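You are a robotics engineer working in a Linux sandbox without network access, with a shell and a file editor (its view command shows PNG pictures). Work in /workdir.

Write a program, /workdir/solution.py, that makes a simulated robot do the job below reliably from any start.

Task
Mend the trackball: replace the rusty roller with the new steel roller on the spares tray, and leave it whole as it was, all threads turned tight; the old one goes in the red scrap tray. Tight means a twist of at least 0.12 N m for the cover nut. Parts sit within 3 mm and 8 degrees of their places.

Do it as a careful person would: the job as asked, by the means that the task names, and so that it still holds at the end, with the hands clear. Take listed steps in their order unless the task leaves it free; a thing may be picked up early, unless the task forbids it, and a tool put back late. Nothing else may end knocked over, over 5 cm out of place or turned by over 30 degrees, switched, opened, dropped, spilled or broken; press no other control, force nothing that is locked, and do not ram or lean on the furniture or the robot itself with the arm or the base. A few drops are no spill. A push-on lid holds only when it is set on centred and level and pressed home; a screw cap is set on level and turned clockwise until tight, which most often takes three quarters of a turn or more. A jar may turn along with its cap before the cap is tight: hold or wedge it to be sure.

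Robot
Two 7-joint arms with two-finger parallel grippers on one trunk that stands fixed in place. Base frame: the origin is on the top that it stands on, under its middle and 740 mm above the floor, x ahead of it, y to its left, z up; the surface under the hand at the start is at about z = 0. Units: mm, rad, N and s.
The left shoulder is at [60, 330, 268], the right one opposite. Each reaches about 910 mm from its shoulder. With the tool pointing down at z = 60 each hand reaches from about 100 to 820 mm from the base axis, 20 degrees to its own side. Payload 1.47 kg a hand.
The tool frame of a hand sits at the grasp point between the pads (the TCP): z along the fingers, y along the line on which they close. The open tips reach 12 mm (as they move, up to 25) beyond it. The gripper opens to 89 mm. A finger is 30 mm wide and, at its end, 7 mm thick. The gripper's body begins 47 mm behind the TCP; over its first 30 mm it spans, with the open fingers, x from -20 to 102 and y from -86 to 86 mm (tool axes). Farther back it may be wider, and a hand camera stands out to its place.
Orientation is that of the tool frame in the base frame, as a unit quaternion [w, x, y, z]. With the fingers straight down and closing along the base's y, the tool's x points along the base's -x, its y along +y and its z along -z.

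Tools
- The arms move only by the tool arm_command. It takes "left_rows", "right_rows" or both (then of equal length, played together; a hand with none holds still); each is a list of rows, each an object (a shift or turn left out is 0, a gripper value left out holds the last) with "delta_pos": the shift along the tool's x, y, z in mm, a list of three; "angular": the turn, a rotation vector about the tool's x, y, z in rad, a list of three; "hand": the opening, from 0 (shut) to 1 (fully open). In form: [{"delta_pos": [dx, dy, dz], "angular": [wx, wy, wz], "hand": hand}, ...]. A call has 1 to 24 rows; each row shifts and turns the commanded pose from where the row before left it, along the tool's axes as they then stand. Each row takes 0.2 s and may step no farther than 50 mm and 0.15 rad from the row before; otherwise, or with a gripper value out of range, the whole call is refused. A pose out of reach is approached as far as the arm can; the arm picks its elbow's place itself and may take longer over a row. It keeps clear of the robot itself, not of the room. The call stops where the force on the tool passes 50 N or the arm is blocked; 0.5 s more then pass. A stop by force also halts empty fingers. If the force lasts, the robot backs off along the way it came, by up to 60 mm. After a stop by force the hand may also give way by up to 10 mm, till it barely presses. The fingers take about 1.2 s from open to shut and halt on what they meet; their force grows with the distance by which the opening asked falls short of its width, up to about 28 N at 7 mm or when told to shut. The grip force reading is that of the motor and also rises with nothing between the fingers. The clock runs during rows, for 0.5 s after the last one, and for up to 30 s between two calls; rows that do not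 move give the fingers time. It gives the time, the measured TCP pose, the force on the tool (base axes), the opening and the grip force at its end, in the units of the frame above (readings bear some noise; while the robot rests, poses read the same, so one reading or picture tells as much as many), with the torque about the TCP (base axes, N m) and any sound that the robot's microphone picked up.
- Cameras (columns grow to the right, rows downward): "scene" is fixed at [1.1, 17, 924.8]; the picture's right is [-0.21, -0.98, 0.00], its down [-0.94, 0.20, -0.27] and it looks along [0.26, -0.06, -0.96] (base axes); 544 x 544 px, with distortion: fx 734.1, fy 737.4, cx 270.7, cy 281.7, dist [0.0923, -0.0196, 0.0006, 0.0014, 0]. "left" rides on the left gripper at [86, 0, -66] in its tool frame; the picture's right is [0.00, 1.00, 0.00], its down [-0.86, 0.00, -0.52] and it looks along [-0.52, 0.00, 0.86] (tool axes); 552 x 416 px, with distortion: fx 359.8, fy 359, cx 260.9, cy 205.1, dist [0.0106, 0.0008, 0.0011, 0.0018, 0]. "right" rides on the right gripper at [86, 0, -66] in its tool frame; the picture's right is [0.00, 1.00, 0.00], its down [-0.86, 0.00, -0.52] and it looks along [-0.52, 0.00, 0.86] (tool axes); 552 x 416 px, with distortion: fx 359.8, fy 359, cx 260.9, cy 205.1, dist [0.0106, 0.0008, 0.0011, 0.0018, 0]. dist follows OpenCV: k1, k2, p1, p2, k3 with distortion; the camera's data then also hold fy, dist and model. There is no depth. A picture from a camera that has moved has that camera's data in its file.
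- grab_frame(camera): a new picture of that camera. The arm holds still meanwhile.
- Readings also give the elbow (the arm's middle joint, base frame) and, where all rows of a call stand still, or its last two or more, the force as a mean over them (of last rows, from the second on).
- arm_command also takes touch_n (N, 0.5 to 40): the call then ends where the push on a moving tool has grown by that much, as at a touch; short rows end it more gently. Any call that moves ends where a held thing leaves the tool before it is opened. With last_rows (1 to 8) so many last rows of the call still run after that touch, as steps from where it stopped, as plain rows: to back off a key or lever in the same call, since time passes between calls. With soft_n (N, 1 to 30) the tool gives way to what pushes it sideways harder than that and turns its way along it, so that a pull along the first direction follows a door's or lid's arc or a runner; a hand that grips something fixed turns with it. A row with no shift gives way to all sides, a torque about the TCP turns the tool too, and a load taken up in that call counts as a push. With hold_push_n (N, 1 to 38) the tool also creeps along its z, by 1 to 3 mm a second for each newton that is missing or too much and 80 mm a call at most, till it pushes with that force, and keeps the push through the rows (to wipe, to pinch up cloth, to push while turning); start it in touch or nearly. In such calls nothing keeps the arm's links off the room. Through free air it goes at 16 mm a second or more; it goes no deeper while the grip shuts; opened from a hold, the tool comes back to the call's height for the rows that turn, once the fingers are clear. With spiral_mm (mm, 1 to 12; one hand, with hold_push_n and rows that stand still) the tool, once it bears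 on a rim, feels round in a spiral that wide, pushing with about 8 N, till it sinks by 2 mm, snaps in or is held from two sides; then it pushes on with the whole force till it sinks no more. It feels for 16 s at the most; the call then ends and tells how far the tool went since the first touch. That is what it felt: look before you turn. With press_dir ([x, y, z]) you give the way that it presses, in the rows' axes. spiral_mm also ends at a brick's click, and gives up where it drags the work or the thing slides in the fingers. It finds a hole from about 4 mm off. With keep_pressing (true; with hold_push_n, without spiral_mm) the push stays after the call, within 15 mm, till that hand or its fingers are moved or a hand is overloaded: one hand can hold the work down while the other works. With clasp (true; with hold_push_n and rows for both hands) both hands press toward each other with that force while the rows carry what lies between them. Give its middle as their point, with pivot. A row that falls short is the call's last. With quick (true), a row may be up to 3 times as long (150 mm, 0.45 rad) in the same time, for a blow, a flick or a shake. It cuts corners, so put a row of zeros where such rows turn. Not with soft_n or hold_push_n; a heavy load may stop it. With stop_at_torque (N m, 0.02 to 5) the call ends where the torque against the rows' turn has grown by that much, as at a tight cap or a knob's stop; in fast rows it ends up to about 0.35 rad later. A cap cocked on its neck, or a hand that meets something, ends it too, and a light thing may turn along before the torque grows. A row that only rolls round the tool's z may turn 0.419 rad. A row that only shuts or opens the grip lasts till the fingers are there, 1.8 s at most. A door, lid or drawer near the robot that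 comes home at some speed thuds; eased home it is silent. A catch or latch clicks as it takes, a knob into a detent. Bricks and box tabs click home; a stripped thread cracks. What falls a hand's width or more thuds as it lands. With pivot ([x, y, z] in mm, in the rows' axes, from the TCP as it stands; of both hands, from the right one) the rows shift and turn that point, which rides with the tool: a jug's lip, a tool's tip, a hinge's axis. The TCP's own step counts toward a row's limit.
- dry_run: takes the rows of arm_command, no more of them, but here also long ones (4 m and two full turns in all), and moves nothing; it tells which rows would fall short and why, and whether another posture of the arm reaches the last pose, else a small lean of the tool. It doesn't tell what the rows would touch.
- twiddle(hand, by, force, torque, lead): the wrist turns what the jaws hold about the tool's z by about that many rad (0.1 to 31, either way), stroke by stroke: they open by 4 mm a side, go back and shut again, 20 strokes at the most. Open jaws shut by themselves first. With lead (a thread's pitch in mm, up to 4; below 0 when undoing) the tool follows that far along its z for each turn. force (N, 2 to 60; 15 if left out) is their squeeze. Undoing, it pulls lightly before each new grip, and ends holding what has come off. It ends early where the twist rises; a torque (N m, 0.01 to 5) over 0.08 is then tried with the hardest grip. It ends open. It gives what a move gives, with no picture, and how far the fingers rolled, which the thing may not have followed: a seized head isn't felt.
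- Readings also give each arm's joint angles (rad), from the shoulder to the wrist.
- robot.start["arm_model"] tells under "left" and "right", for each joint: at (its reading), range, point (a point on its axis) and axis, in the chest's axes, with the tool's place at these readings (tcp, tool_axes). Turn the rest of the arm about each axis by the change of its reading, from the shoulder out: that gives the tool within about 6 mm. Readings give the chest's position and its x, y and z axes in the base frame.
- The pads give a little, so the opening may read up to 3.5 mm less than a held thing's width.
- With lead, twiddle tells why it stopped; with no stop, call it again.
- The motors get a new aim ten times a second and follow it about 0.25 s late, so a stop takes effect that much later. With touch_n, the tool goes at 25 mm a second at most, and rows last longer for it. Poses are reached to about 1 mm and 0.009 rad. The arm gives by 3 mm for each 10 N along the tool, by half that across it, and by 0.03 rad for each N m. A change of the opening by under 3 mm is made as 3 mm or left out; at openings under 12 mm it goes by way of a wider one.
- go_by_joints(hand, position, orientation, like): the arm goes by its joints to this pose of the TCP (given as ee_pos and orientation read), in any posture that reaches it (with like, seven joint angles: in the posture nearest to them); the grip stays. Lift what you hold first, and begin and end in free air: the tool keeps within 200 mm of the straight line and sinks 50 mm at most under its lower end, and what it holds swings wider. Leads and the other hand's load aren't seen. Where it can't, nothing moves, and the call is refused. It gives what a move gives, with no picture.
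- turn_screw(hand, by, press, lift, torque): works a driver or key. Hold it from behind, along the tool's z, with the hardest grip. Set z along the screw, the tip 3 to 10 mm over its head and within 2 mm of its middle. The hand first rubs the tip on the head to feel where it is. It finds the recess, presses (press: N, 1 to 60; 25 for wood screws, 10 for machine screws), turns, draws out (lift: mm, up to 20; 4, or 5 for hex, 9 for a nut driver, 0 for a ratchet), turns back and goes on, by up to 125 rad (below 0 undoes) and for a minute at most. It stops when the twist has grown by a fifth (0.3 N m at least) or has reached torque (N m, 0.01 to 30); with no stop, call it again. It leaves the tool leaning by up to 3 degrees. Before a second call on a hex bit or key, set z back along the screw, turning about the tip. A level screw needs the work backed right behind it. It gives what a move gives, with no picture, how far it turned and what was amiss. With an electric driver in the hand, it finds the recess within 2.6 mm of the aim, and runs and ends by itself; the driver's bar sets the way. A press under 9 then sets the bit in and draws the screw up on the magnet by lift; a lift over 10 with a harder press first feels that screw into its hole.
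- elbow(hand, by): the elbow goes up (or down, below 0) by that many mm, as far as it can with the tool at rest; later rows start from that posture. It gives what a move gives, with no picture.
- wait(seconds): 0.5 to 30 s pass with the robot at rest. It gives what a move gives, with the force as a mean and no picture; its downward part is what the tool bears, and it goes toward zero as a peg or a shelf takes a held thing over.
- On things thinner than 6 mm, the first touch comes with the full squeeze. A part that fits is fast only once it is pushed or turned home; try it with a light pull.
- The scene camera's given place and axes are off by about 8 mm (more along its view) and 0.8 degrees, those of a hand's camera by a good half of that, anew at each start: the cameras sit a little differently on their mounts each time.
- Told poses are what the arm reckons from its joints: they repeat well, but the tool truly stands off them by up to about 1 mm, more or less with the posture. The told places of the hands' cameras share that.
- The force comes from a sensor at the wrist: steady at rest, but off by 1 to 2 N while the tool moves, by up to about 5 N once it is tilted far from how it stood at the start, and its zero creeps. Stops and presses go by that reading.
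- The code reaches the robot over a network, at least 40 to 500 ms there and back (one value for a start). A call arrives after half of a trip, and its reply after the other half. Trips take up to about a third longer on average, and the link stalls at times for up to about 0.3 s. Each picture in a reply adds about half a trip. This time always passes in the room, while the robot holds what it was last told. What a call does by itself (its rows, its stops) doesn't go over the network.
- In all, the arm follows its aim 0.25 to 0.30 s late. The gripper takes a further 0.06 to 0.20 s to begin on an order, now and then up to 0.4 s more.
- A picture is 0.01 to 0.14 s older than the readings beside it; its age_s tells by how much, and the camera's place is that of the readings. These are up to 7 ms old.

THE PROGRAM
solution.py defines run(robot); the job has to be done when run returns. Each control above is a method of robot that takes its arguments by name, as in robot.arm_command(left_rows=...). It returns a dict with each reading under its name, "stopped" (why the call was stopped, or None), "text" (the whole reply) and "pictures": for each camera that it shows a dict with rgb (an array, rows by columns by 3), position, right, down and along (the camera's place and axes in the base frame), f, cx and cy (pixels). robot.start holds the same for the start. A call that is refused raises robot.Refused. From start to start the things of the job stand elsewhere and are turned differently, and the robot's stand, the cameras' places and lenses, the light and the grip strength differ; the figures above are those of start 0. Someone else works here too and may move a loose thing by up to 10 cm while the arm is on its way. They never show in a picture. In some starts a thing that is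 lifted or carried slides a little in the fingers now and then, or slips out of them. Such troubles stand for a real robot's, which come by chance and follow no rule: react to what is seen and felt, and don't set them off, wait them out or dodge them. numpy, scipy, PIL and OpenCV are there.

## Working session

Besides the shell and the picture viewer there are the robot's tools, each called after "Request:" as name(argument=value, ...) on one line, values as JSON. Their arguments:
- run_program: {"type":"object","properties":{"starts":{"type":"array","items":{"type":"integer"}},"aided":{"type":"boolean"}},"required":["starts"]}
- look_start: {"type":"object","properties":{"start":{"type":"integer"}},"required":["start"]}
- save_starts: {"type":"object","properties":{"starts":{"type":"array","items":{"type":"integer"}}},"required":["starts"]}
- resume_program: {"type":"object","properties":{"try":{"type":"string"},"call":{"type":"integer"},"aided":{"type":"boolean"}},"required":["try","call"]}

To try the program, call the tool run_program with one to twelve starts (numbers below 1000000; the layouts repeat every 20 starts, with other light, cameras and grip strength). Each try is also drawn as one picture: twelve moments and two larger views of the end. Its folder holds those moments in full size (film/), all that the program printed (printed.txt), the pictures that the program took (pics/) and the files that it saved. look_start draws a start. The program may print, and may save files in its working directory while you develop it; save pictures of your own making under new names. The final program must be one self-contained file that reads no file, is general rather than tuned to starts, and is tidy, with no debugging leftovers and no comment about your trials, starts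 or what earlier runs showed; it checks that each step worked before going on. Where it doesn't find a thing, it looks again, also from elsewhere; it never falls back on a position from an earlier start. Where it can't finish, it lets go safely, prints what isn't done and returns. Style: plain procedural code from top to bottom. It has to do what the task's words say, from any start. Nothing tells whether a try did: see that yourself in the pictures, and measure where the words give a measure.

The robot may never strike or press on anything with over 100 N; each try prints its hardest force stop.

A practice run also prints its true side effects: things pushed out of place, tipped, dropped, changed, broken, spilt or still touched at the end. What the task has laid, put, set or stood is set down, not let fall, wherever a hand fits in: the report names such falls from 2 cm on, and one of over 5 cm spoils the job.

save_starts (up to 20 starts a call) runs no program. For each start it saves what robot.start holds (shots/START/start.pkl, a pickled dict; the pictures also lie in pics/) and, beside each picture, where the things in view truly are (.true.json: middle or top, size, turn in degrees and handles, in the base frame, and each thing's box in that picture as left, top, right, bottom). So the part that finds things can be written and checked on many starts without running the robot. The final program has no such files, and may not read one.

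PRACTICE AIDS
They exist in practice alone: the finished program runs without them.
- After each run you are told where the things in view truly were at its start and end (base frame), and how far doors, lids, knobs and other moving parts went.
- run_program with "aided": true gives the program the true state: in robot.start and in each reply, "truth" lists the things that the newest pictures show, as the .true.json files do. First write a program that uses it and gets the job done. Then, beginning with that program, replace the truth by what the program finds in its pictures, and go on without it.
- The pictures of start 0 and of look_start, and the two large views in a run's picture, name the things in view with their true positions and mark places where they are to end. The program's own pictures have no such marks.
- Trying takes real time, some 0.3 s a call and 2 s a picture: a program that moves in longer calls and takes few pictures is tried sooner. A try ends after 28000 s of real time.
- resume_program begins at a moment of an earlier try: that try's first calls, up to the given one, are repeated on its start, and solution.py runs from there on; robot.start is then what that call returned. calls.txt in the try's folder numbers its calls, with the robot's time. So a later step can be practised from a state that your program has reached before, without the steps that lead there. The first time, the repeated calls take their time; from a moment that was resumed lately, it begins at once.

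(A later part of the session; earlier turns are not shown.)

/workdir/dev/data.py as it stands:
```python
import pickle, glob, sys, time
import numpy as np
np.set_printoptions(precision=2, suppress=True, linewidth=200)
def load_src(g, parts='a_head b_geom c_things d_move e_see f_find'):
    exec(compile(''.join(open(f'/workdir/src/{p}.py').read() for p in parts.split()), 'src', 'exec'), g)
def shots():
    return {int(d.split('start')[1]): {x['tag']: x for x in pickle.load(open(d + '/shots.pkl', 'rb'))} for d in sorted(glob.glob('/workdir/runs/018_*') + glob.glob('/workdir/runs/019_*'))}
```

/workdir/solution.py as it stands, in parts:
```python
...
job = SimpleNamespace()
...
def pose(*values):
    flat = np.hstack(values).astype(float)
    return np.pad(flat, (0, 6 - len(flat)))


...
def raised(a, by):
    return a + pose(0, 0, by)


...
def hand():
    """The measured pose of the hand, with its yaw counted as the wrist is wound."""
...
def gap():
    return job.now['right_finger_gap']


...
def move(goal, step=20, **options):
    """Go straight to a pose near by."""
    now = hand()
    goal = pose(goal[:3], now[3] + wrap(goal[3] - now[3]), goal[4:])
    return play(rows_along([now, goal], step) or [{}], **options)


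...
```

```bash
cd /workdir && for s in 0 3 9 13; do echo "=== $s"; grep -v -E "threaded True|sink left" runs/021_start$s/log.txt | cut -c1-200 | awk 'NR>20' | grep -v -E "twist -|chart" | tail -48; done
```

```text
=== 0
 892.2      !! start_nut the cover is not where it was
 892.2    !! put_nut_on the cover is not where it was
 892.2  > put_aside (call 592)
 905.5  > put_nut_on nut (call 600)
 905.5    > find cover (call 600)
 914.4      examine cover v66 True [247.5 -99.    0.2] -> [247.3 -99.3   0.   73.9  -0.1  -0.1] ERR [0.2 0.7 0. ] yaw -0.1 tilt 0 0.79 0.79 0.79
 917.8    > start_nut nut (call 608)
 920.6      sight nut v67 True 0.74 [ 231.5   39.4    6.  -169.9   -0.     0. ] ERR [0.5 0.4 0. ] yaw 0.0 tilt 0
 927.7      take nut gap 18.2 force 28.6 [  0.5   0.  -22.5   0.    0.    0. ]
 935.8      refit nut v68 0.69 [  0.7  -0.2 -22.1   0.    0.   -0. ] ERR [-0.1  0.2  0.7] yaw 0.0 tilt 0
 935.8      sight cover v68 False 0.41 [247.2 -98.8   0.   74.1  -0.1  -0.1] ERR [0.2 1.1 0. ] yaw 0.1 tilt 0
 935.8      !! start_nut the cover is not where it was
 935.8    !! put_nut_on the cover is not where it was
 935.8  > put_aside (call 620)
 949.3  > put_nut_on nut (call 628)
 949.3    > find cover (call 628)
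 958.6      examine cover v70 True [247.3 -99.3   0. ] -> [247.7 -99.5  -0.2  73.9  -0.1  -0.1] ERR [ 0.5  0.5 -0.2] yaw -0.1 tilt 0 0.78 0.78 0.78
 961.9    > start_nut nut (call 636)
 964.7      sight nut v71 True 0.76 [ 231.9   38.9    6.  -170.1   -0.     0. ] ERR [ 0.9 -0.1 -0. ] yaw 0.0 tilt 0
 971.8      take nut gap 19.5 force 27.4 [  0.    0.  -21.8   0.    0.    0. ]
 979.9      refit nut v72 0.67 [  0.5  -0.2 -21.5  -0.    0.    0. ] ERR [-0.7  0.6  0.9] yaw 0.0 tilt 0
 979.9      sight cover v72 False 0.42 [247.3 -98.9  -0.2  74.   -0.1  -0.1] ERR [ 0.1  1.  -0.2] yaw 0.0 tilt 0
 979.9      !! start_nut the cover is not where it was
 979.9    !! put_nut_on the cover is not where it was
 979.9  > put_aside (call 648)
 992.6  > put_nut_on nut (call 656)
 992.6    > find cover (call 656)
1001.5      examine cover v74 True [247.7 -99.5  -0.2] -> [247.5 -99.7  -0.2  73.9   0.   -0.1] ERR [ 0.4  0.4 -0.2] yaw -0.1 tilt 0 0.78 0.78 0.78
1004.9    > start_nut nut (call 664)
1008.6      sight nut v75 True 0.80 [ 231.5   39.6    6.  -170.4   -0.     0. ] ERR [ 0.5 -0.4  0. ] yaw 0.0 tilt 0
1015.8      take nut gap 18.2 force 28.5 [  0.    0.  -22.8   0.    0.    0. ]
1024.8      refit nut v76 0.70 [  0.2  -0.3 -22.6   0.   -0.    0. ] ERR [-1.2 -0.   0.6] yaw 0.0 tilt 0
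1024.8      sight cover v76 False 0.42 [247.4 -99.   -0.2  74.2   0.   -0.1] ERR [ 0.3  1.  -0.2] yaw 0.2 tilt 0
1024.8      !! start_nut the cover is not where it was
1024.8    !! put_nut_on the cover is not where it was
1024.8  > put_aside (call 676)
1037.4  > put_nut_on nut (call 684)
1037.4    > find cover (call 684)
1046.8      examine cover v78 True [247.5 -99.7  -0.2] -> [247.5 -99.4  -0.2  73.9  -0.   -0.1] ERR [ 0.4  0.6 -0.2] yaw -0.1 tilt 0 0.78 0.78 0.78
1050.1    > start_nut nut (call 692)
1053.8      sight nut v79 True 0.75 [ 231.    39.4    6.  -169.6   -0.    -0. ] ERR [1.  0.4 0. ] yaw 0.0 tilt 0
1060.5      take nut gap 19.5 force 28.1 [ -0.3   0.  -22.5   0.    0.    0. ]
1068.6      refit nut v80 0.69 [  0.1  -0.2 -21.9   0.   -0.   -0. ] ERR [-0.5  1.1  0.8] yaw 0.0 tilt 0
1068.6      sight cover v80 False 0.39 [247.  -98.9  -0.2  73.7  -0.   -0.1] ERR [-0.1  1.1 -0.2] yaw -0.3 tilt 0
1068.6      !! start_nut the cover is not where it was
1068.6    !! put_nut_on the cover is not where it was
1068.6  > put_aside (call 704)
1083.3  END cpu 66 calls 714 pics 81
=== 3
 548.0      examine scrap tray v32 True [311.2 167.1   0. ] -> [311.  167.8   0.   86.2  -0.   -0. ] ERR [-1.   0.8  0. ] yaw 0.2 tilt 0 0.82 0.82 0.82
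 548.0    > find rusty roller (call 307)
 559.3      examine rusty roller v34 False [311.2 167.1  12.4] -> [311.2 167.1  12.4 116.5   0.   -0. ] ERR [-65.8  38.1   4.4] yaw 38.5 tilt 168 0.13 0.07 0.03
 592.8      examine rusty roller v39 True [376.5 129.6   8. ] -> [376.  129.6   7.5  78.5  -1.1   0. ] ERR [-1.   0.6 -0.5] yaw 0.5 tilt 168 0.56 0.56 0.09
 605.2    sight rusty roller v40 True 0.57 [376.1 129.5   7.5  78.3  -1.1  -0. ] ERR [-0.9  0.5 -0.5] yaw 0.3 tilt 168
 616.4    take rusty roller gap 44.1 force 20.4 [ 10.1   0.1 -20.4 -89.9  -1.1  15.2]
 616.4    > put_aside (call 341)
 637.3    sight rusty roller v41 True 0.56 [369.7  51.1   8.   78.   -0.    0. ] ERR [-1.3  1.1  0. ] yaw -0.0 tilt 174
 645.7    take rusty roller gap 9.9 force 20.9 [  0.2   0.  -21.5   0.1  -0.    0. ]
 649.8    refit rusty roller v42 0.48 [  0.7   0.1 -21.1  -0.3   0.5   0. ] ERR [-0.7  0.9  0.1] yaw -0.2 tilt 180
 649.8    sight scrap tray v42 True 0.67 [310.5 167.7  -0.   86.1  -0.    0. ] ERR [-1.5  0.7 -0. ] yaw 0.1 tilt 0
 670.0    examine rusty roller v44 True [310.5 167.7  12.4] -> [305.9 182.1  11.6  86.3  -1.2   0. ] ERR [-2.1  1.1 -0.4] yaw 0.3 tilt 179 0.42 0.42 0.26
 673.9  > fit_new_roller (call 372)
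 680.1    sight steel roller v45 True 0.36 [ 116.4 -243.2    8.   343.4   -0.9   -0. ] ERR [ 0.4 -0.2 -0. ] yaw 1.4 tilt 0
 690.7    take steel roller gap 44.5 force 20.0 [  9.7   0.  -20.7 -90.7  -0.9  35. ]
 690.7    > put_aside (call 381)
 712.9    sight steel roller v46 True 0.47 [ 160.4 -108.8    8.   -17.4   -0.     0. ] ERR [0.4 0.2 0. ] yaw 0.6 tilt 0
 721.0    take steel roller gap 15.6 force 20.6 [ -1.1   0.  -20.8   0.5   0.3   0.2]
 725.8    refit steel roller v47 0.40 [ -2.   -0.2 -20.7   0.6  -0.1   0.2] ERR [0.5 0.3 0.3] yaw -0.2 tilt 0
 725.8    sight case v47 True 0.57 [285.5 -73.3  -0.  101.5  -0.   -0. ] ERR [-0.5  0.7 -0. ] yaw 0.5 tilt 0
 748.7    examine steel roller v49 True [308.  -68.7  22. ] -> [307.7 -68.5  25.8 -78.3 -11.4  -0. ] ERR [-0.3  0.5 -1.2] yaw 0.7 tilt 13 0.41 0.40 0.16
 748.7    !! fit_new_roller the steel roller does not lie as it should
 752.1  > fit_new_roller (call 413)
 752.1    > find case (call 413)
 762.1      examine case v51 True [285.5 -73.3  -0. ] -> [285.2 -73.7   0.  101.5   0.   -0. ] ERR [-0.8  0.3  0. ] yaw 0.5 tilt 0 0.72 0.72 0.72
 770.8    sight steel roller v52 True 0.41 [308.  -68.   25.7 -80.6 -11.4  -0. ] ERR [-0.   1.  -1.3] yaw -1.6 tilt 13
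 776.8    !! fit_new_roller the grip on the steel roller missed
 778.3  > fit_new_roller (call 428)
 778.3    > find steel roller (call 428)
 786.8      examine steel roller v54 True [308.  -68.   25.7] -> [307.8 -68.6  25.8 -78.4 -12.   -0. ] ERR [-0.2  0.4 -1.2] yaw 0.6 tilt 13 0.39 0.21 0.19
 796.0    sight steel roller v55 True 0.39 [308.  -68.8  25.8 -77.1 -12.    0. ] ERR [-0.   0.2 -1.2] yaw 1.9 tilt 13
 802.1    !! fit_new_roller the grip on the steel roller missed
 803.6  > fit_new_roller (call 443)
 803.6    > find steel roller (call 443)
 812.1      examine steel roller v57 True [308.  -68.8  25.8] -> [307.3 -68.5  25.7 -78.1 -11.8  -0. ] ERR [-0.7  0.5 -1.3] yaw 0.9 tilt 13 0.40 0.39 0.19
 821.5    sight steel roller v58 True 0.41 [307.7 -68.4  25.7 -80.  -11.8   0. ] ERR [-0.3  0.6 -1.3] yaw -1.0 tilt 13
 827.5    !! fit_new_roller the grip on the steel roller missed
 829.0  > fit_new_roller (call 458)
 829.0    > find steel roller (call 458)
 837.7      examine steel roller v60 True [307.7 -68.4  25.7] -> [307.4 -68.7  25.3 -78.4 -11.8   0. ] ERR [-0.6  0.3 -1.7] yaw 0.6 tilt 13 0.41 0.41 0.16
 847.3    sight steel roller v61 True 0.39 [307.9 -69.   25.4 -79.  -11.8   0. ] ERR [-0.1  0.  -1.6] yaw 0.0 tilt 13
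 853.5    !! fit_new_roller the grip on the steel roller missed
 854.9  > fit_new_roller (call 473)
 854.9    > find steel roller (call 473)
 863.5      examine steel roller v63 True [307.9 -69.   25.4] -> [307.5 -68.6  25.8 -78.3 -12.1  -0. ] ERR [-0.5  0.4 -1.2] yaw 0.7 tilt 13 0.40 0.21 0.19
 872.7    sight steel roller v64 True 0.38 [308.  -69.   25.9 -77.  -12.1  -0. ] ERR [ 0.   0.  -1.1] yaw 2.0 tilt 13
 878.7    !! fit_new_roller the grip on the steel roller missed
 882.5  END cpu 68 calls 490 pics 65
=== 9
 429.9    take ball gap 50.4 force 22.5 [ -0.    0.  -16.6   0.    0.    0. ]
 434.7    refit ball v22 0.56 [ -0.2  -0.1 -16.2  -0.    0.   -0. ] ERR [ 0.1 -0.5 -0.1] yaw 0.0 tilt 1
 434.7    sight cover v22 True 0.61 [300.  -99.7 -33.3  68.   -0.2  -0.1] ERR [-0.1 -0.8  0.7] yaw 0.0 tilt 0
 453.1    examine ball v24 True [299.8 -99.9  36.7] -> [300.  -98.6  36.   68.    0.   -0. ] ERR [0.  0.4 0. ] yaw 0.0 tilt 1 0.84 0.84 0.83
 455.1  > find_rusty_roller (call 265)
 465.1    sight case v26 True 0.71 [167.7 -49.1  -0.   68.1  -0.   -0. ] ERR [-0.3 -0.1 -0. ] yaw 0.1 tilt 0
 467.4  > scrap_old_roller (call 273)
 472.6    sight rusty roller v27 True 0.45 [ 189.4  -58.2   22.  -112.2   -0.     0. ] ERR [-0.6 -0.2 -0. ] yaw -0.2 tilt 0
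 480.0    take rusty roller gap 15.6 force 22.6 [  0.5   0.  -20.  179.9  -0.1   0.3]
 487.5    refit rusty roller v28 0.52 [   0.3    0.   -20.  -179.9    0.2    0.3] ERR [-0.4  0.6  0.2] yaw -0.4 tilt 0
 487.5    sight scrap tray v28 True 0.71 [353.9  61.9  -0.   72.2  -0.   -0. ] ERR [-0.1 -0.1 -0. ] yaw 0.2 tilt 0
 512.5    examine rusty roller v30 True [353.9  61.9  12.4] -> [354.9  61.   12.6 102.4  -0.5  -0. ] ERR [-0.1  0.   0.6] yaw 0.4 tilt 0 0.41 0.41 0.11
 516.3  > fit_new_roller (call 299)
 521.2    sight steel roller v31 True 0.49 [ 303.3 -277.    16.7  202.2   15.5    0. ] ERR [-0.7 -0.  -0.3] yaw -0.8 tilt 14
 528.6    take steel roller gap 16.1 force 22.8 [ -17.8    0.   -25.7 -179.8   15.4   -0.1]
 528.6    > put_aside (call 307)
 545.8    sight steel roller v32 True 0.42 [ 359.9 -281.     8.  -113.     0.     0. ] ERR [-0.1 -0.  -0. ] yaw 1.0 tilt 0
 553.9    take steel roller gap 10.1 force 22.9 [ -0.    0.  -21.2 179.8  -0.1  -0.2]
 561.3    refit steel roller v33 0.50 [  -0.4   -0.2  -21.5 -180.     0.2   -0.2] ERR [ 0.  -0.9  0.2] yaw 0.3 tilt 1
 561.3    sight case v33 True 0.59 [168.1 -49.8  -0.   68.2   0.   -0. ] ERR [-0.9 -0.8 -0. ] yaw 0.2 tilt 0
 580.7    examine steel roller v35 True [189.5 -58.3  22. ] -> [ 189.6  -59.4   19.2 -113.1   -9.3    0. ] ERR [-0.4 -2.4 -2.8] yaw -1.1 tilt 0 0.42 0.41 0.36
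 580.7    !! fit_new_roller the steel roller does not lie as it should
 584.4  > fit_new_roller (call 339)
 584.4    > find case (call 339)
 594.0      examine case v37 True [168.1 -49.8  -0. ] -> [168.5 -49.8  -0.   68.3   0.    0. ] ERR [-0.5 -0.8 -0. ] yaw 0.3 tilt 0 0.69 0.69 0.69
 601.4    sight steel roller v38 True 0.48 [ 189.   -60.1   19.4 -112.1   -9.3    0. ] ERR [-1.  -3.1 -2.6] yaw -0.1 tilt 0
 606.6    !! fit_new_roller the grip on the steel roller missed
 608.0  > fit_new_roller (call 354)
 608.0    > find steel roller (call 354)
 617.2      examine steel roller v40 True [189.  -60.1  19.4] -> [ 189.7  -59.2   19.6 -113.1   -9.2    0. ] ERR [-0.3 -2.2 -2.4] yaw -1.1 tilt 0 0.43 0.39 0.19
 624.6    sight steel roller v41 True 0.46 [ 188.5  -60.    19.8 -111.4   -9.2    0. ] ERR [-1.5 -3.  -2.2] yaw 0.6 tilt 0
 629.9    !! fit_new_roller the grip on the steel roller missed
 631.2  > fit_new_roller (call 369)
 631.2    > find steel roller (call 369)
 640.2      examine steel roller v43 True [188.5 -60.   19.8] -> [ 189.8  -59.1   19.7 -113.7   -8.9    0. ] ERR [-0.2 -2.1 -2.3] yaw -1.7 tilt 0 0.42 0.41 0.17
 647.6    sight steel roller v44 True 0.48 [ 188.6  -60.1   19.9 -111.2   -8.9    0. ] ERR [-1.4 -3.1 -2.1] yaw 0.8 tilt 0
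 653.1    !! fit_new_roller the grip on the steel roller missed
 654.5  > fit_new_roller (call 384)
 654.5    > find steel roller (call 384)
 663.7      examine steel roller v46 True [188.6 -60.1  19.9] -> [ 189.8  -59.1   19.9 -113.4   -9.2   -0. ] ERR [-0.2 -2.1 -2.1] yaw -1.4 tilt 0 0.43 0.43 0.43
 671.2    sight steel roller v47 True 0.43 [ 188.6  -59.7   20.  -111.1   -9.2   -0. ] ERR [-1.4 -2.7 -2. ] yaw 0.9 tilt 0
 676.6    !! fit_new_roller the grip on the steel roller missed
 678.0  > fit_new_roller (call 399)
 678.0    > find steel roller (call 399)
 687.4      examine steel roller v49 True [188.6 -59.7  20. ] -> [ 189.9  -59.3   19.5 -112.8   -9.1    0. ] ERR [-0.1 -2.3 -2.5] yaw -0.8 tilt 0 0.43 0.39 0.17
 694.7    sight steel roller v50 True 0.45 [ 188.7  -59.6   19.6 -111.2   -9.1    0. ] ERR [-1.3 -2.6 -2.4] yaw 0.8 tilt 0
 700.2    !! fit_new_roller the grip on the steel roller missed
 703.7  END cpu 51 calls 416 pics 51
=== 13
 647.4      refit nut v54 0.70 [ -0.4  -0.2 -22.   -0.    0.   -0. ] ERR [ 0.  -0.3  0.5] yaw 0.0 tilt 0
 647.4      sight cover v54 False 0.45 [ 214.4 -140.9    0.4  107.8   -0.1   -0.2] ERR [ 0.3 -0.1  0.4] yaw -0.2 tilt 0
 647.4      !! start_nut the cover is not where it was
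 647.4    !! put_nut_on the cover is not where it was
 647.4  > put_aside (call 458)
 661.9  > put_nut_on nut (call 466)
 661.9    > find cover (call 466)
 670.3      examine cover v56 True [ 214.4 -141.2    0.4] -> [ 214.4 -141.5    0.1  107.8   -0.1   -0.1] ERR [ 0.4 -0.6  0.1] yaw -0.2 tilt 0 0.80 0.80 0.80
 673.5    > start_nut nut (call 474)
 677.1      sight nut v57 True 0.74 [309.8 -99.9   6.  170.4   0.   -0. ] ERR [-0.2  0.1 -0. ] yaw 0.0 tilt 0
 683.9      take nut gap 19.5 force 24.7 [ -0.2   0.  -22.9   0.    0.    0. ]
 686.1      CALL 484 stopped in row 9 (right hand): the held thing left the tool; the commanded pose is now the measured one [] False [ 306.1 -105.5  104.2  -58.2    0.1   -0.1] [0.5, 0.7, -0.2] 0.0
 686.1      !! start_nut the arm was stopped on its way
 686.1    !! put_nut_on the arm was stopped on its way
 688.0  > put_nut_on nut (call 486)
 689.0    > find nut (call 487)
 700.1      examine nut v59 False [ 306.1 -105.5    6. ] -> [ 306.1 -105.5    6.   170.4    0.     0. ] ERR [ 40.1 -58.5  -3. ] yaw 0.0 tilt 90 0.05 0.05 0.04
 719.7      examine nut v64 False [265.2 -49.2   6. ] -> [ 306.1 -105.5    6.   170.4    0.     0. ] ERR [ 40.1 -58.5  -3. ] yaw 0.0 tilt 90 0.25 0.24 0.24
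 753.0      examine nut v72 False [266.8 -48.1   6. ] -> [ 306.1 -105.5    6.   170.4    0.     0. ] ERR [ 40.1 -58.5  -3. ] yaw 0.0 tilt 90 0.24 0.24 0.18
 761.8      examine nut v74 False [ 243.6 -449.4    6. ] -> [ 306.1 -105.5    6.   170.4    0.     0. ] ERR [ 40.1 -58.5  -3. ] yaw 0.0 tilt 90 0.19 0.05 0.04
 761.8      !! find the nut is nowhere to be seen
 761.8    !! put_nut_on the nut is nowhere to be seen
 763.4  > put_nut_on nut (call 545)
 765.0    > find nut (call 546)
 776.7      examine nut v76 False [ 306.1 -105.5    6. ] -> [ 306.1 -105.5    6.   170.4    0.     0. ] ERR [ 40.1 -58.5  -3. ] yaw 0.0 tilt 90 0.05 0.05 0.04
 795.9      examine nut v81 False [265.  -49.4   6. ] -> [ 306.1 -105.5    6.   170.4    0.     0. ] ERR [ 40.1 -58.5  -3. ] yaw 0.0 tilt 90 0.24 0.22 0.18
 828.9      examine nut v89 False [266.1 -50.4   6. ] -> [ 306.1 -105.5    6.   170.4    0.     0. ] ERR [ 40.1 -58.5  -3. ] yaw 0.0 tilt 90 0.23 0.23 0.19
 837.8      examine nut v91 False [ 142.4 -447.5    6. ] -> [ 306.1 -105.5    6.   170.4    0.     0. ] ERR [ 40.1 -58.5  -3. ] yaw 0.0 tilt 90 0.14 0.14 0.10
 848.4      examine nut v93 False [ 244.4 -448.2    6. ] -> [ 306.1 -105.5    6.   170.4    0.     0. ] ERR [ 40.1 -58.5  -3. ] yaw 0.0 tilt 90 0.20 0.05 0.05
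 850.2      dry: right hand would fall short: row 5, 6, 7 (row 5: the arm is stretched; short by 88.0 mm and 0.419 rad; no clear posture reaches the last pose from here; it does with the tool turned b
 859.0      !! find there is no way for the arm to get there
 859.0    !! put_nut_on there is no way for the arm to get there
 859.9  > put_nut_on nut (call 617)
 861.5    > find nut (call 618)
 871.4      examine nut v96 False [ 306.1 -105.5    6. ] -> [ 306.1 -105.5    6.   170.4    0.     0. ] ERR [ 40.1 -58.5  -3. ] yaw 0.0 tilt 90 0.07 0.04 0.04
 890.7      examine nut v101 False [265.6 -48.6   6. ] -> [ 306.1 -105.5    6.   170.4    0.     0. ] ERR [ 40.1 -58.5  -3. ] yaw 0.0 tilt 90 0.24 0.24 0.20
 923.6      examine nut v109 False [267.  -48.3   6. ] -> [ 306.1 -105.5    6.   170.4    0.     0. ] ERR [ 40.1 -58.5  -3. ] yaw 0.0 tilt 90 0.22 0.18 0.16
 925.3      !! find there is no way for the arm to get there
 925.3    !! put_nut_on there is no way for the arm to get there
 926.1  > put_nut_on nut (call 670)
 927.7    > find nut (call 671)
 937.6      examine nut v111 False [ 306.1 -105.5    6. ] -> [ 306.1 -105.5    6.   170.4    0.     0. ] ERR [ 40.1 -58.5  -3. ] yaw 0.0 tilt 90 0.05 0.04 0.04
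 957.0      examine nut v116 False [265. -49.   6.] -> [ 306.1 -105.5    6.   170.4    0.     0. ] ERR [ 40.1 -58.5  -3. ] yaw 0.0 tilt 90 0.24 0.24 0.17
 990.0      examine nut v124 False [266.  -51.2   6. ] -> [ 306.1 -105.5    6.   170.4    0.     0. ] ERR [ 40.1 -58.5  -3. ] yaw 0.0 tilt 90 0.22 0.22 0.16
 998.9      examine nut v126 False [ 244.3 -447.9    6. ] -> [ 306.1 -105.5    6.   170.4    0.     0. ] ERR [ 40.1 -58.5  -3. ] yaw 0.0 tilt 90 0.21 0.06 0.03
 998.9      !! find the nut is nowhere to be seen
 998.9    !! put_nut_on the nut is nowhere to be seen
1002.4  END cpu 82 calls 731 pics 127
```

```bash
cd /workdir && grep -A12 "712.9" runs/021_start3/log.txt | cut -c1-200; cat dev/world.py | head -60; python -c "
import cv2,numpy as np
ims=[cv2.imread(f'runs/021_start3/v{n:03d}.png') for n in (47,48,49,52)]+[cv2.imread(f'runs/021_start0/v{n:03d}.png') for n in (68,)]+[cv2.imread(f'runs/021_start9/v{n:03d}.png') for n in (35,)]
cv2.imwrite('/tmp/m.png',np.vstack([np.hstack(ims[:3]),np.hstack(ims[3:])]))"
```

```text
 712.9    sight steel roller v46 True 0.47 [ 160.4 -108.8    8.   -17.4   -0.     0. ] ERR [0.4 0.2 0. ] yaw 0.6 tilt 0
 719.5    sink left -0.4 xy [1. 0.] [ 160.4 -108.8   29.   -17.4    0.     0. ] [-0.2, -0.3, -0.3]
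 721.0    take steel roller gap 15.6 force 20.6 [ -1.1   0.  -20.8   0.5   0.3   0.2]
 725.8    refit steel roller v47 0.40 [ -2.   -0.2 -20.7   0.6  -0.1   0.2] ERR [0.5 0.3 0.3] yaw -0.2 tilt 0
 725.8    sight case v47 True 0.57 [285.5 -73.3  -0.  101.5  -0.   -0. ] ERR [-0.5  0.7 -0. ] yaw 0.5 tilt 0
 731.9    sink left 8.7 xy [0.  0.6] [308.7 -70.6  42.7 -79.1   0.1  -0.2] [-0.4, -0.3, 0.1]
 748.7    examine steel roller v49 True [308.  -68.7  22. ] -> [307.7 -68.5  25.8 -78.3 -11.4  -0. ] ERR [-0.3  0.5 -1.2] yaw 0.7 tilt 13 0.41 0.40 0.16
 748.7    !! fit_new_roller the steel roller does not lie as it should
 752.1  > fit_new_roller (call 413)
 752.1    > find case (call 413)
 762.1      examine case v51 True [285.5 -73.3  -0. ] -> [285.2 -73.7   0.  101.5   0.   -0. ] ERR [-0.8  0.3  0. ] yaw 0.5 tilt 0 0.72 0.72 0.72
 770.8    sight steel roller v52 True 0.41 [308.  -68.   25.7 -80.6 -11.4  -0. ] ERR [-0.   1.  -1.3] yaw -1.6 tilt 13
 776.8    sink left 4.8 xy [0.4 0.8] [311.  -86.4  50.4  99.4   0.    0. ] [-0.3, -0.6, 1.5]
import sys; sys.path.insert(0,'/workdir/dev')
from data import *
load_src(globals(),'a_head b_geom c_things d_move e_see f_find g_handle h_task')
exec(open('/workdir/dev/fake.py').read())
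D=shots(); LAY=pickle.load(open('dev/layouts.pkl','rb')); CAL=pickle.load(open('dev/cal.pkl','rb'))
def trs(s,n): return [pose(t['centre'],t['yaw']) for t in LAY[s%20] if t['name']==n]
def set_hand(h,g=29):
    qx,qy,qz,qw=Rotation.from_matrix(axes(h)*FLIP).as_quat()
    job.now={'right_orientation':[qw,qx,qy,qz],'right_ee_pos':h[:3],'right_finger_gap':g,'right_joint angles':[0]*6+[np.radians(wrap(bearing(h)-h[3]))]}
def world(s):
    S=D[s]; reset(); V=[fake(S[t]) for t in ('s0','s1','s2')]; job.mount=CAL[s][0]; chart(V)
    c=trs(s,'trackball case')[0]; c[2]=0
    for t in THINGS: t.sure=True; t.misses=0
    CASE.pose=c; COVER.pose=c.copy(); BALL.pose=compose(c,BALL_SEAT); CASE.on=COVER; BALL.on=CASE
    for n,st in zip(NUTS,STUDS): n.pose=compose(c,st); n.stud=st; n.undone=0; n.on=CASE
    TRAY.pose=trs(s,'scrap tray')[0]*[1,1,0,1,0,0]; NEW.pose=trs(s,'steel roller')[0]; OLD.sure=False
    job.slid=np.zeros(2); set_hand(pose(300,-100,150))
def px(p): return np.int32([(338-p[1])/2,(558-p[0])/2])
def box(im,p,half,col): cv2.polylines(im,[np.array([px(q) for q in placed(p,np.array([[1,1,0],[1,-1,0],[-1,-1,0],[-1,1,0]])*[*half,0])])],True,col,1)
```

View /tmp/m.png

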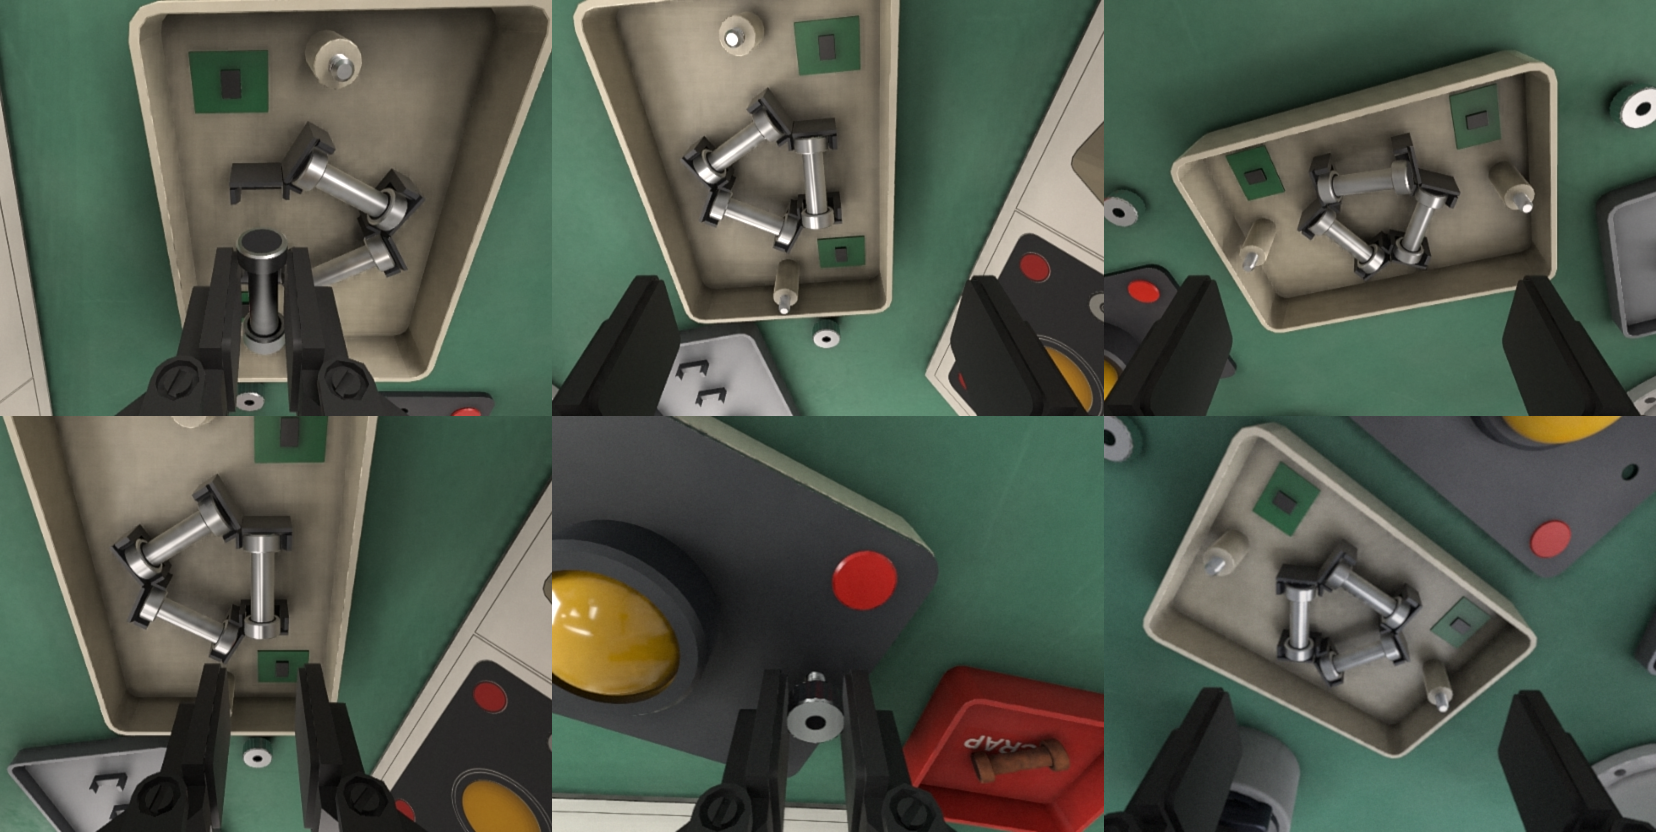

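```bash
cd /workdir && grep -v "threaded True" runs/021_start3/log.txt | awk '$1>470 && $1<600' | cut -c1-220; echo; grep -B6 -A14 "held thing left" runs/021_start13/log.txt | head -40 | cut -c1-220; grep -B8 -A8 "missed" runs/021_start0/log.txt | cut -c1-220; cat runs/021_start*/printed.txt | sort | uniq -c
```

```text
 473.0    examine ball v24 True [170.  140.5  36.6] -> [169.1 140.6  35.8 101.4   0.    0. ] ERR [-0.9  0.6 -0.2] yaw 0.0 tilt 2 0.85 0.85 0.85
 475.5  > find_rusty_roller (call 266)
 485.0    sight case v26 True 0.74 [285.3 -74.   -0.  101.4  -0.   -0. ] ERR [ 0.3  0.  -0. ] yaw 0.4 tilt 0
 487.6  > scrap_old_roller (call 274)
 493.9    sight rusty roller v27 True 0.46 [307.8 -68.8  22.  -78.4   0.    0. ] ERR [-0.2  0.2  0. ] yaw 0.6 tilt 0
 500.3    sink left -0.1 xy [0.5 0.7] [307.8 -68.8  43.  101.6   0.    0. ] [-0.2, -0.4, -0.1]
 501.8    take rusty roller gap 9.9 force 20.5 [ -0.5   0.  -21.1 179.8   0.    0. ]
 509.4    refit rusty roller v28 0.52 [  0.1  -0.  -21.1 179.5   0.3  -0. ] ERR [-0.3  0.6 -0.2] yaw -0.5 tilt 0
 509.4    sight scrap tray v28 True 0.68 [311.2 167.1   0.   86.5   0.   -0. ] ERR [-0.8  0.1  0. ] yaw 0.5 tilt 0
 517.0    sink left 0.0 xy [0.1 0.3] [311.2 167.1  33.5 -63.    0.3   0. ] [-0.2, -0.2, 0.1]
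 534.1    examine rusty roller v30 False [311.2 167.1  12.4] -> [311.2 167.1  12.4 116.5   0.   -0. ] ERR [-65.8  38.1   4.4] yaw 38.5 tilt 168 0.09 0.08 0.07
 534.1    !! scrap_old_roller the rusty roller does not lie as it should
 538.0  > scrap_old_roller (call 300)
 538.0    > find scrap tray (call 300)
 548.0      examine scrap tray v32 True [311.2 167.1   0. ] -> [311.  167.8   0.   86.2  -0.   -0. ] ERR [-1.   0.8  0. ] yaw 0.2 tilt 0 0.82 0.82 0.82
 548.0    > find rusty roller (call 307)
 559.3      examine rusty roller v34 False [311.2 167.1  12.4] -> [311.2 167.1  12.4 116.5   0.   -0. ] ERR [-65.8  38.1   4.4] yaw 38.5 tilt 168 0.13 0.07 0.03
 571.8      chart [418.   2. -28.]
 592.8      examine rusty roller v39 True [376.5 129.6   8. ] -> [376.  129.6   7.5  78.5  -1.1   0. ] ERR [-1.   0.6 -0.5] yaw 0.5 tilt 168 0.56 0.56 0.09

 287.1  > take_cover_off (call 190)
 300.5    chart [ 364.    5. -130.]
 304.3    sight cover v16 True 0.60 [ 213.9 -140.9   -0.   108.2   -0.    -0. ] ERR [ 0.9 -0.9 -0. ] yaw 0.2 tilt 0
 308.4    sink left 0.5 xy [-0.4 -0.4] [ 213.9 -140.9   64.    18.2    0.     0. ] [-0.2, 0.9, 0.2]
 310.3    take cover gap 57.4 force 24.5 [  0.5   0.  -64.6  89.8  -0.   -0. ]
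 310.3    > put_aside (call 209)
 312.6      CALL 211 stopped in row 7 (right hand): the held thing left the tool; the commanded pose is now the measured one [] False [ 201.3 -102.5  104.3   16.4    0.     0. ] [-0.3, 0.1, 0.0] 5.6
 312.6      !! put_aside the arm was stopped on its way
 312.6    !! take_cover_off the arm was stopped on its way
 313.4  > take_cover_off (call 212)
 322.5    chart [ 364.    5. -130.]
 322.5    > find cover (call 222)
 331.7      examine cover v21 True [ 201.3 -102.5  -34. ] -> [ 214.6 -140.8    0.2  108.    -0.    -0.2] ERR [0.5 0.1 0.2] yaw -0.0 tilt 0 0.77 0.26 0.23
 335.9    sight cover v22 True 0.62 [ 214.9 -141.     0.2  108.    -0.    -0.2] ERR [ 0.7 -0.1  0.2] yaw -0.0 tilt 0
 340.0    sink left 0.1 xy [-0.7  0.1] [ 214.7 -141.1   64.2   18.     0.     0. ] [0.1, 0.3, 0.6]
 341.9    take cover gap 57.4 force 24.6 [  0.5   0.  -64.2  90.3  -0.    0.1]
 341.9    > put_aside (call 237)
 355.1      sink left 0.4 xy [-0.4 -0.1] [119.4 150.   30.2   2.7  -0.1  -0. ] [-0.5, 0.5, 0.4]
 359.0    dry: right hand would fall short: row 4 (row 4: the arm would meet the other arm; short by 15.0 mm and 0.716 rad; no clear posture reaches the last pose from here; it does with the tool turned by [0.349, -0.384
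 359.0    dry: right hand would fall short: row 3, 4 (row 3: the arm would meet the other arm; short by 2.0 mm and 0.122 rad; no clear posture reaches the last pose from here; it does with the tool turned by [0.262, 0.05
 359.0    dry: right hand would fall short: row 4 (row 4: the arm would meet the other arm; short by 12.0 mm and 0.593 rad; no clear posture reaches the last pose from here; it does with the tool turned by [0.017, 0.262,
--
 661.9    > find cover (call 466)
 670.3      examine cover v56 True [ 214.4 -141.2    0.4] -> [ 214.4 -141.5    0.1  107.8   -0.1   -0.1] ERR [ 0.4 -0.6  0.1] yaw -0.2 tilt 0 0.80 0.80 0.80
 673.5    > start_nut nut (call 474)
 677.1      sight nut v57 True 0.74 [309.8 -99.9   6.  170.4   0.   -0. ] ERR [-0.2  0.1 -0. ] yaw 0.0 tilt 0
 682.7      sink left 0.5 xy [ 0.1 -0.6] [309.8 -99.9  28.3 -69.6   0.    0. ] [-0.4, 1.2, 0.0]
 683.9      take nut gap 19.5 force 24.7 [ -0.2   0.  -22.9   0.    0.    0. ]
 686.1      CALL 484 stopped in row 9 (right hand): the held thing left the tool; the commanded pose is now the measured one [] False [ 306.1 -105.5  104.2  -58.2    0.1   -0.1] [0.5, 0.7, -0.2] 0.0
 686.1      !! start_nut the arm was stopped on its way
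 686.1    !! put_nut_on the arm was stopped on its way
 688.0  > put_nut_on nut (call 486)
 689.0    > find nut (call 487)
 700.1      examine nut v59 False [ 306.1 -105.5    6. ] -> [ 306.1 -105.5    6.   170.4    0.     0. ] ERR [ 40.1 -58.5  -3. ] yaw 0.0 tilt 90 0.05 0.05 0.04
 708.9      chart [ 364.    5. -130.]
 719.7      examine nut v64 False [265.2 -49.2   6. ] -> [ 306.1 -105.5    6.   170.4    0.     0. ] ERR [ 40.1 -58.5  -3. ] yaw 0.0 tilt 90 0.25 0.24 0.24
 753.0      examine nut v72 False [266.8 -48.1   6. ] -> [ 306.1 -105.5    6.   170.4    0.     0. ] ERR [ 40.1 -58.5  -3. ] yaw 0.0 tilt 90 0.24 0.24 0.18
 761.8      examine nut v74 False [ 243.6 -449.4    6. ] -> [ 306.1 -105.5    6.   170.4    0.     0. ] ERR [ 40.1 -58.5  -3. ] yaw 0.0 tilt 90 0.19 0.05 0.04
 761.8      !! find the nut is nowhere to be seen
 761.8    !! put_nut_on the nut is nowhere to be seen
 529.4    sight case v37 True 0.51 [247.2 -98.2  -0.   74.1  -0.    0. ] ERR [ 0.2  0.8 -0. ] yaw 0.1 tilt 0
 535.9    sink left -0.0 xy [ 0.  -0.8] [247.7 -95.8  57.2  74.1   0.    0. ] [0.0, -0.4, 0.3]
 545.6    examine ball v39 True [247.2 -98.2  41. ] -> [247.2 -98.6  40.2  74.1  -0.   -0. ] ERR [ 0.2  0.4 -0.8] yaw 0.0 tilt 2 0.66 0.66 0.66
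 547.4  > put_cover_on (call 354)
 547.4    > find case (call 354)
 555.7      examine case v41 True [247.2 -98.2  -0. ] -> [247.2 -98.3   0.   74.1  -0.    0. ] ERR [0.2 0.7 0. ] yaw 0.1 tilt 0 0.69 0.69 0.69
 565.3    sight cover v42 True 0.80 [191.2 110.6 -34.1  89.2  -0.2  -0.1] ERR [ 0.2  0.5 -0.1] yaw 0.2 tilt 0
 570.6    sink left 11.6 xy [0.4 0.6] [191.2 110.5  29.9 179.2   0.    0. ] [0.1, -0.9, 2.0]
 570.6    !! put_cover_on the grip on the cover missed
 572.0  > put_cover_on (call 370)
 572.0    > find cover (call 370)
 579.7      examine cover v44 False [191.2 110.6 -34.1] -> [191.2 110.6 -34.1  89.2  -0.2  -0.1] ERR [ -0.8 -58.5  -0.1] yaw 0.2 tilt 0 0.27 0.26 0.26
 589.1      chart [ 394.  -10. -142.]
 604.0      examine cover v49 True [191.3 170.1 -34. ] -> [191.5 170.1 -33.7  89.   -0.2  -0.1] ERR [-0.6  0.9  0.3] yaw -0.0 tilt 0 0.77 0.77 0.77
 604.0    > find case (call 394)
 613.5      examine case v51 True [247.2 -98.3   0. ] -> [247.3 -98.3   0.   74.1   0.   -0. ] ERR [0.3 0.7 0. ] yaw 0.1 tilt 0 0.69 0.69 0.69
 623.3    sight cover v52 True 0.80 [191.3 170.3 -33.7  89.   -0.2  -0.1] ERR [-0.8  1.1  0.3] yaw -0.0 tilt 0
      2 Not done: fit new roller, put ball in, put cover on, put nut on, put nut on, slide back
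      1 Not done: get bearings, take nut off, take nut off, take cover off, take ball out, find rusty roller, scrap old roller, fit new roller, put ball in, put cover on, put nut on, put nut on, slide back
      1 Not done: put nut on, put nut on, slide back
      1 Not done: put nut on, slide back
      1 Not done: take nut off, take cover off, take ball out, find rusty roller, scrap old roller, fit new roller, put ball in, put cover on, put nut on, put nut on, slide back
      2 Not done: take nut off, take nut off, take cover off, take ball out, find rusty roller, scrap old roller, fit new roller, put ball in, put cover on, put nut on, put nut on, slide back
      2 The trackball is mended.
     10 fit_new_roller: the grip on the steel roller missed
      2 fit_new_roller: the steel roller does not lie as it should
      6 get_bearings: there is no way for the arm to get there
      1 put_cover_on: the arm was stopped on its way
      1 put_cover_on: the grip on the cover missed
      1 put_nut_on: the arm was stopped on its way
      7 put_nut_on: the cover is not where it was
      1 put_nut_on: the grip on the nut missed
      2 put_nut_on: the nut is nowhere to be seen
      1 put_nut_on: there is no room to turn the nut
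      2 put_nut_on: there is no way for the arm to get there
      1 scrap_old_roller: the rusty roller does not lie as it should
      1 take_cover_off: the arm was stopped on its way
      1 take_cover_off: there is no way for the arm to get there
     13 take_nut_off: there is no room to turn the nut
      6 take_nut_off: there is no way for the arm to get there
```

```bash
cd /workdir && python -c "
import cv2,numpy as np
ims=[cv2.imread(f'runs/021_start13/v{n:03d}.png') for n in (63,64,71,72)]
ims=[cv2.resize(i[40:248,138:414],None,fx=2,fy=2,interpolation=cv2.INTER_CUBIC) for i in ims]
cv2.imwrite('/tmp/m.png',np.vstack([np.hstack(ims[:2]),np.hstack(ims[2:])]))"; cat dev/fake.py dev/data.py dev/ed.py; sed -n 60,100p dev/world.py
```

```text
def reset():
    job.balance=None; job.mount=None; job.held=None; job.seat=None; job.leaflet=(340,0,-70)
    for t in THINGS: t.pose=None; t.on=None; t.sure=False
def fake(x):
    class R:
        def grab_frame(self, camera): return dict(pictures=dict(right=x['pic']))
    job.robot=R()
    if 'hand' in x: h, g = x['hand'], x['gap']
    else: h, g = pose_of(x['pose'][0], x['pose'][1]*FLIP), x['r']['right_finger_gap'] if x.get('r') else 89
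    qx,qy,qz,qw=Rotation.from_matrix(axes(h)*FLIP).as_quat()
    job.now={'right_orientation':[qw,qx,qy,qz],'right_ee_pos':h[:3],'right_finger_gap':g,'right_joint angles':[0]*7}
    return look()
def truth(x,name,k=0):
    t=[t for t in x['truth'] if t['name']==name][k]
    return pose(t['centre'],t['yaw'])
def draw(view,shape,p,img=None,scale=2,col=(255,255,0)):
    if img is None: img=cv2.resize(np.uint8(np.clip(view.rgb[...,:3],0,255)),None,fx=scale,fy=scale,interpolation=cv2.INTER_CUBIC)
    turn=axes(p).T@axes(camera(view))
    pl=in_camera(view,p[:3])+shape[:,:3]@turn
    o=np.cross(pl,shape[:,3:6]@turn); o/=np.linalg.norm(o,axis=-1,keepdims=True)
    away=np.linalg.norm(pl,axis=-1,keepdims=True)
    u=pixels(view,pl+o*shape[:,12:]*(1+(shape[:,12:]/away)**2/2))[(pl*(shape[:,6:9]@turn)).sum(-1)<=0]
    for a in u:
        if np.abs(a).max()<5000: cv2.circle(img,tuple(np.int32(((a+0.5)*scale-0.5)*16).tolist()),18,col,-1,cv2.LINE_AA,4)
    return img
def sheet(ims,cols,out='/tmp/m.png'):
    ims=list(ims)
    while len(ims)%cols: ims.append(ims[0]*0)
    cv2.imwrite(out,np.vstack([np.hstack(ims[i:i+cols]) for i in range(0,len(ims),cols)])[...,::-1])

def calib(views, start):
    seen=[]
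    for v in views:
        p,q=settle(COVER,[v],start,[8,8,6,4,1,1]); p,q=settle(COVER,[v],p,[1,1,1,.5,.5,.5])
        u=pixels(v,in_camera(v,placed(p,DOTS)))
        ok=sample(v.clear,u[None])[0]>0.99
        if q>0.6 and ok.sum()>=3: seen.append((v,u,ok))
    m0=job.mount.copy()
    def res(x):
        job.mount=x[:6]
        return np.concatenate([(pixels(v,in_camera(v,placed(pose(x[6:9],x[9]),DOTS)))-u)[ok].ravel() for v,u,ok in seen]+[[x[8]],(x[:6]-m0)*[.03,.03,.03,.3,.3,.3]])
    f=least_squares(res,np.r_[job.mount,start[:4]],loss='soft_l1',f_scale=0.5)
    job.mount=f.x[:6]
    return pose(f.x[6:]), np.sqrt((f.fun**2).mean())
def old(name):
    return pickle.load(open('/workdir/runs/'+name+'.pkl','rb'))
def ortho(v,frame,z,xr=(-100,100),yr=(-75,75),k=4):
    X,Y=np.meshgrid(np.arange(xr[0],xr[1],1/k),np.arange(yr[1],yr[0],-1/k))
    P=placed(frame,np.stack([X,Y,0*X+z],-1).reshape(-1,3)).reshape(X.shape+(3,))
    return np.uint8(np.clip(sample(v.rgb,pixels(v,in_camera(v,P)))[...,:3],0,255))
import pickle, glob, sys, time
import numpy as np
np.set_printoptions(precision=2, suppress=True, linewidth=200)
def load_src(g, parts='a_head b_geom c_things d_move e_see f_find'):
    exec(compile(''.join(open(f'/workdir/src/{p}.py').read() for p in parts.split()), 'src', 'exec'), g)
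def shots():
    return {int(d.split('start')[1]): {x['tag']: x for x in pickle.load(open(d + '/shots.pkl', 'rb'))} for d in sorted(glob.glob('/workdir/runs/018_*') + glob.glob('/workdir/runs/019_*'))}
def sub(f,a,b):
    s=open('/workdir/src/'+f).read(); assert a in s,(f,a); open('/workdir/src/'+f,'w').write(s.replace(a,b))
def between(f,a,b,new):
    s=open('/workdir/src/'+f).read(); i=s.index(a); j=s.index(b,i) if b else len(s); open('/workdir/src/'+f,'w').write(s[:i]+new+s[j:])
```

View /tmp/m.png

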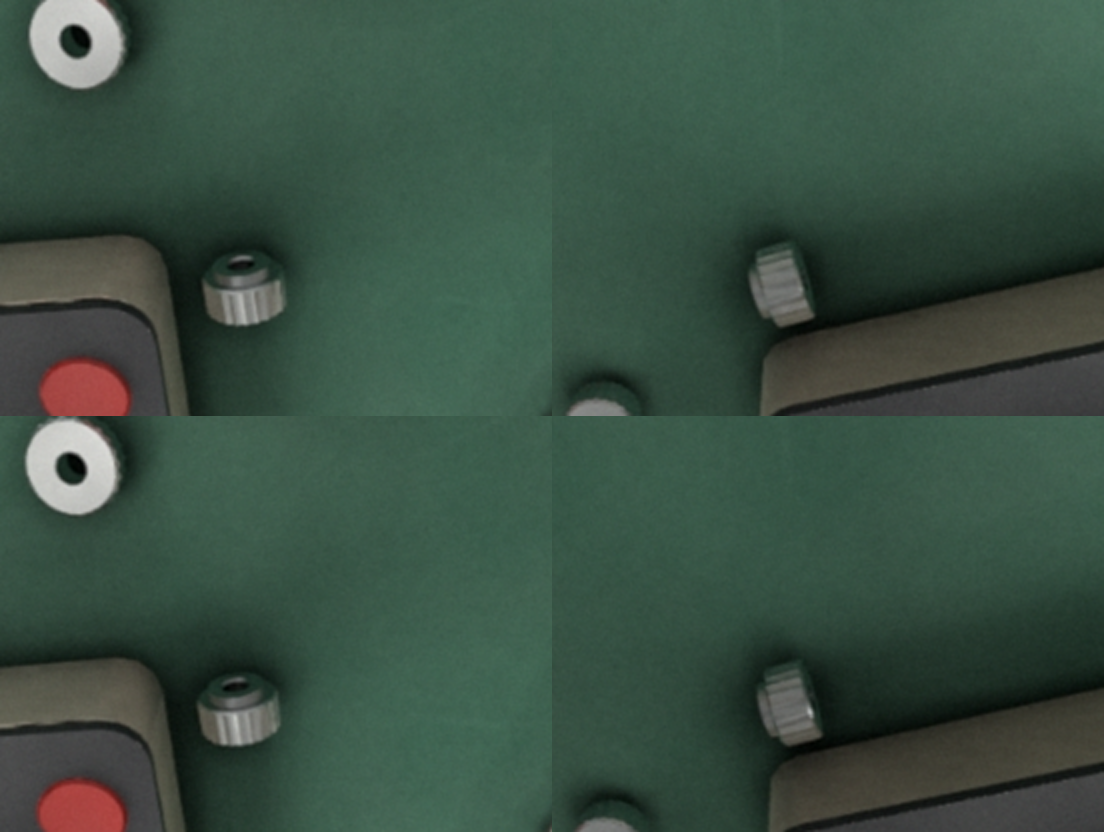

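```bash
cd /workdir && cat src/[a-h]_*.py > solution.py && cat >> solution.py <<'EOF'

def run(robot):
    np.set_printoptions(precision=1, suppress=True)
    job.robot, job.now, job.held = robot, robot.start, None
    def say(t): print(t, hand(), job.now['right_wrist_force'], job.now['right_wrist_torque'], gap(), job.now['stopped'])
    say('start')
    for k in range(3):
        move(hand() + pose(2, 3), 1); say('side')
    move(raised(hand(), 2), 1); say('up')
    for k in range(2):
        move(hand() + pose(2, 3), 1); say('side')
    move(raised(hand(), 2), 1); say('up')
    move(raised(hand(), 2), 1); say('up')
    move(raised(hand(), 2), 1); say('up')
    move(hand() + pose(10, 10), 4); say('side')
    move(raised(hand(), -2), 1); say('down')
    move(raised(hand(), -2), 1); say('down')
    move(raised(hand(), -2), 1); say('down')
EOF
```

```text
(no output)
```

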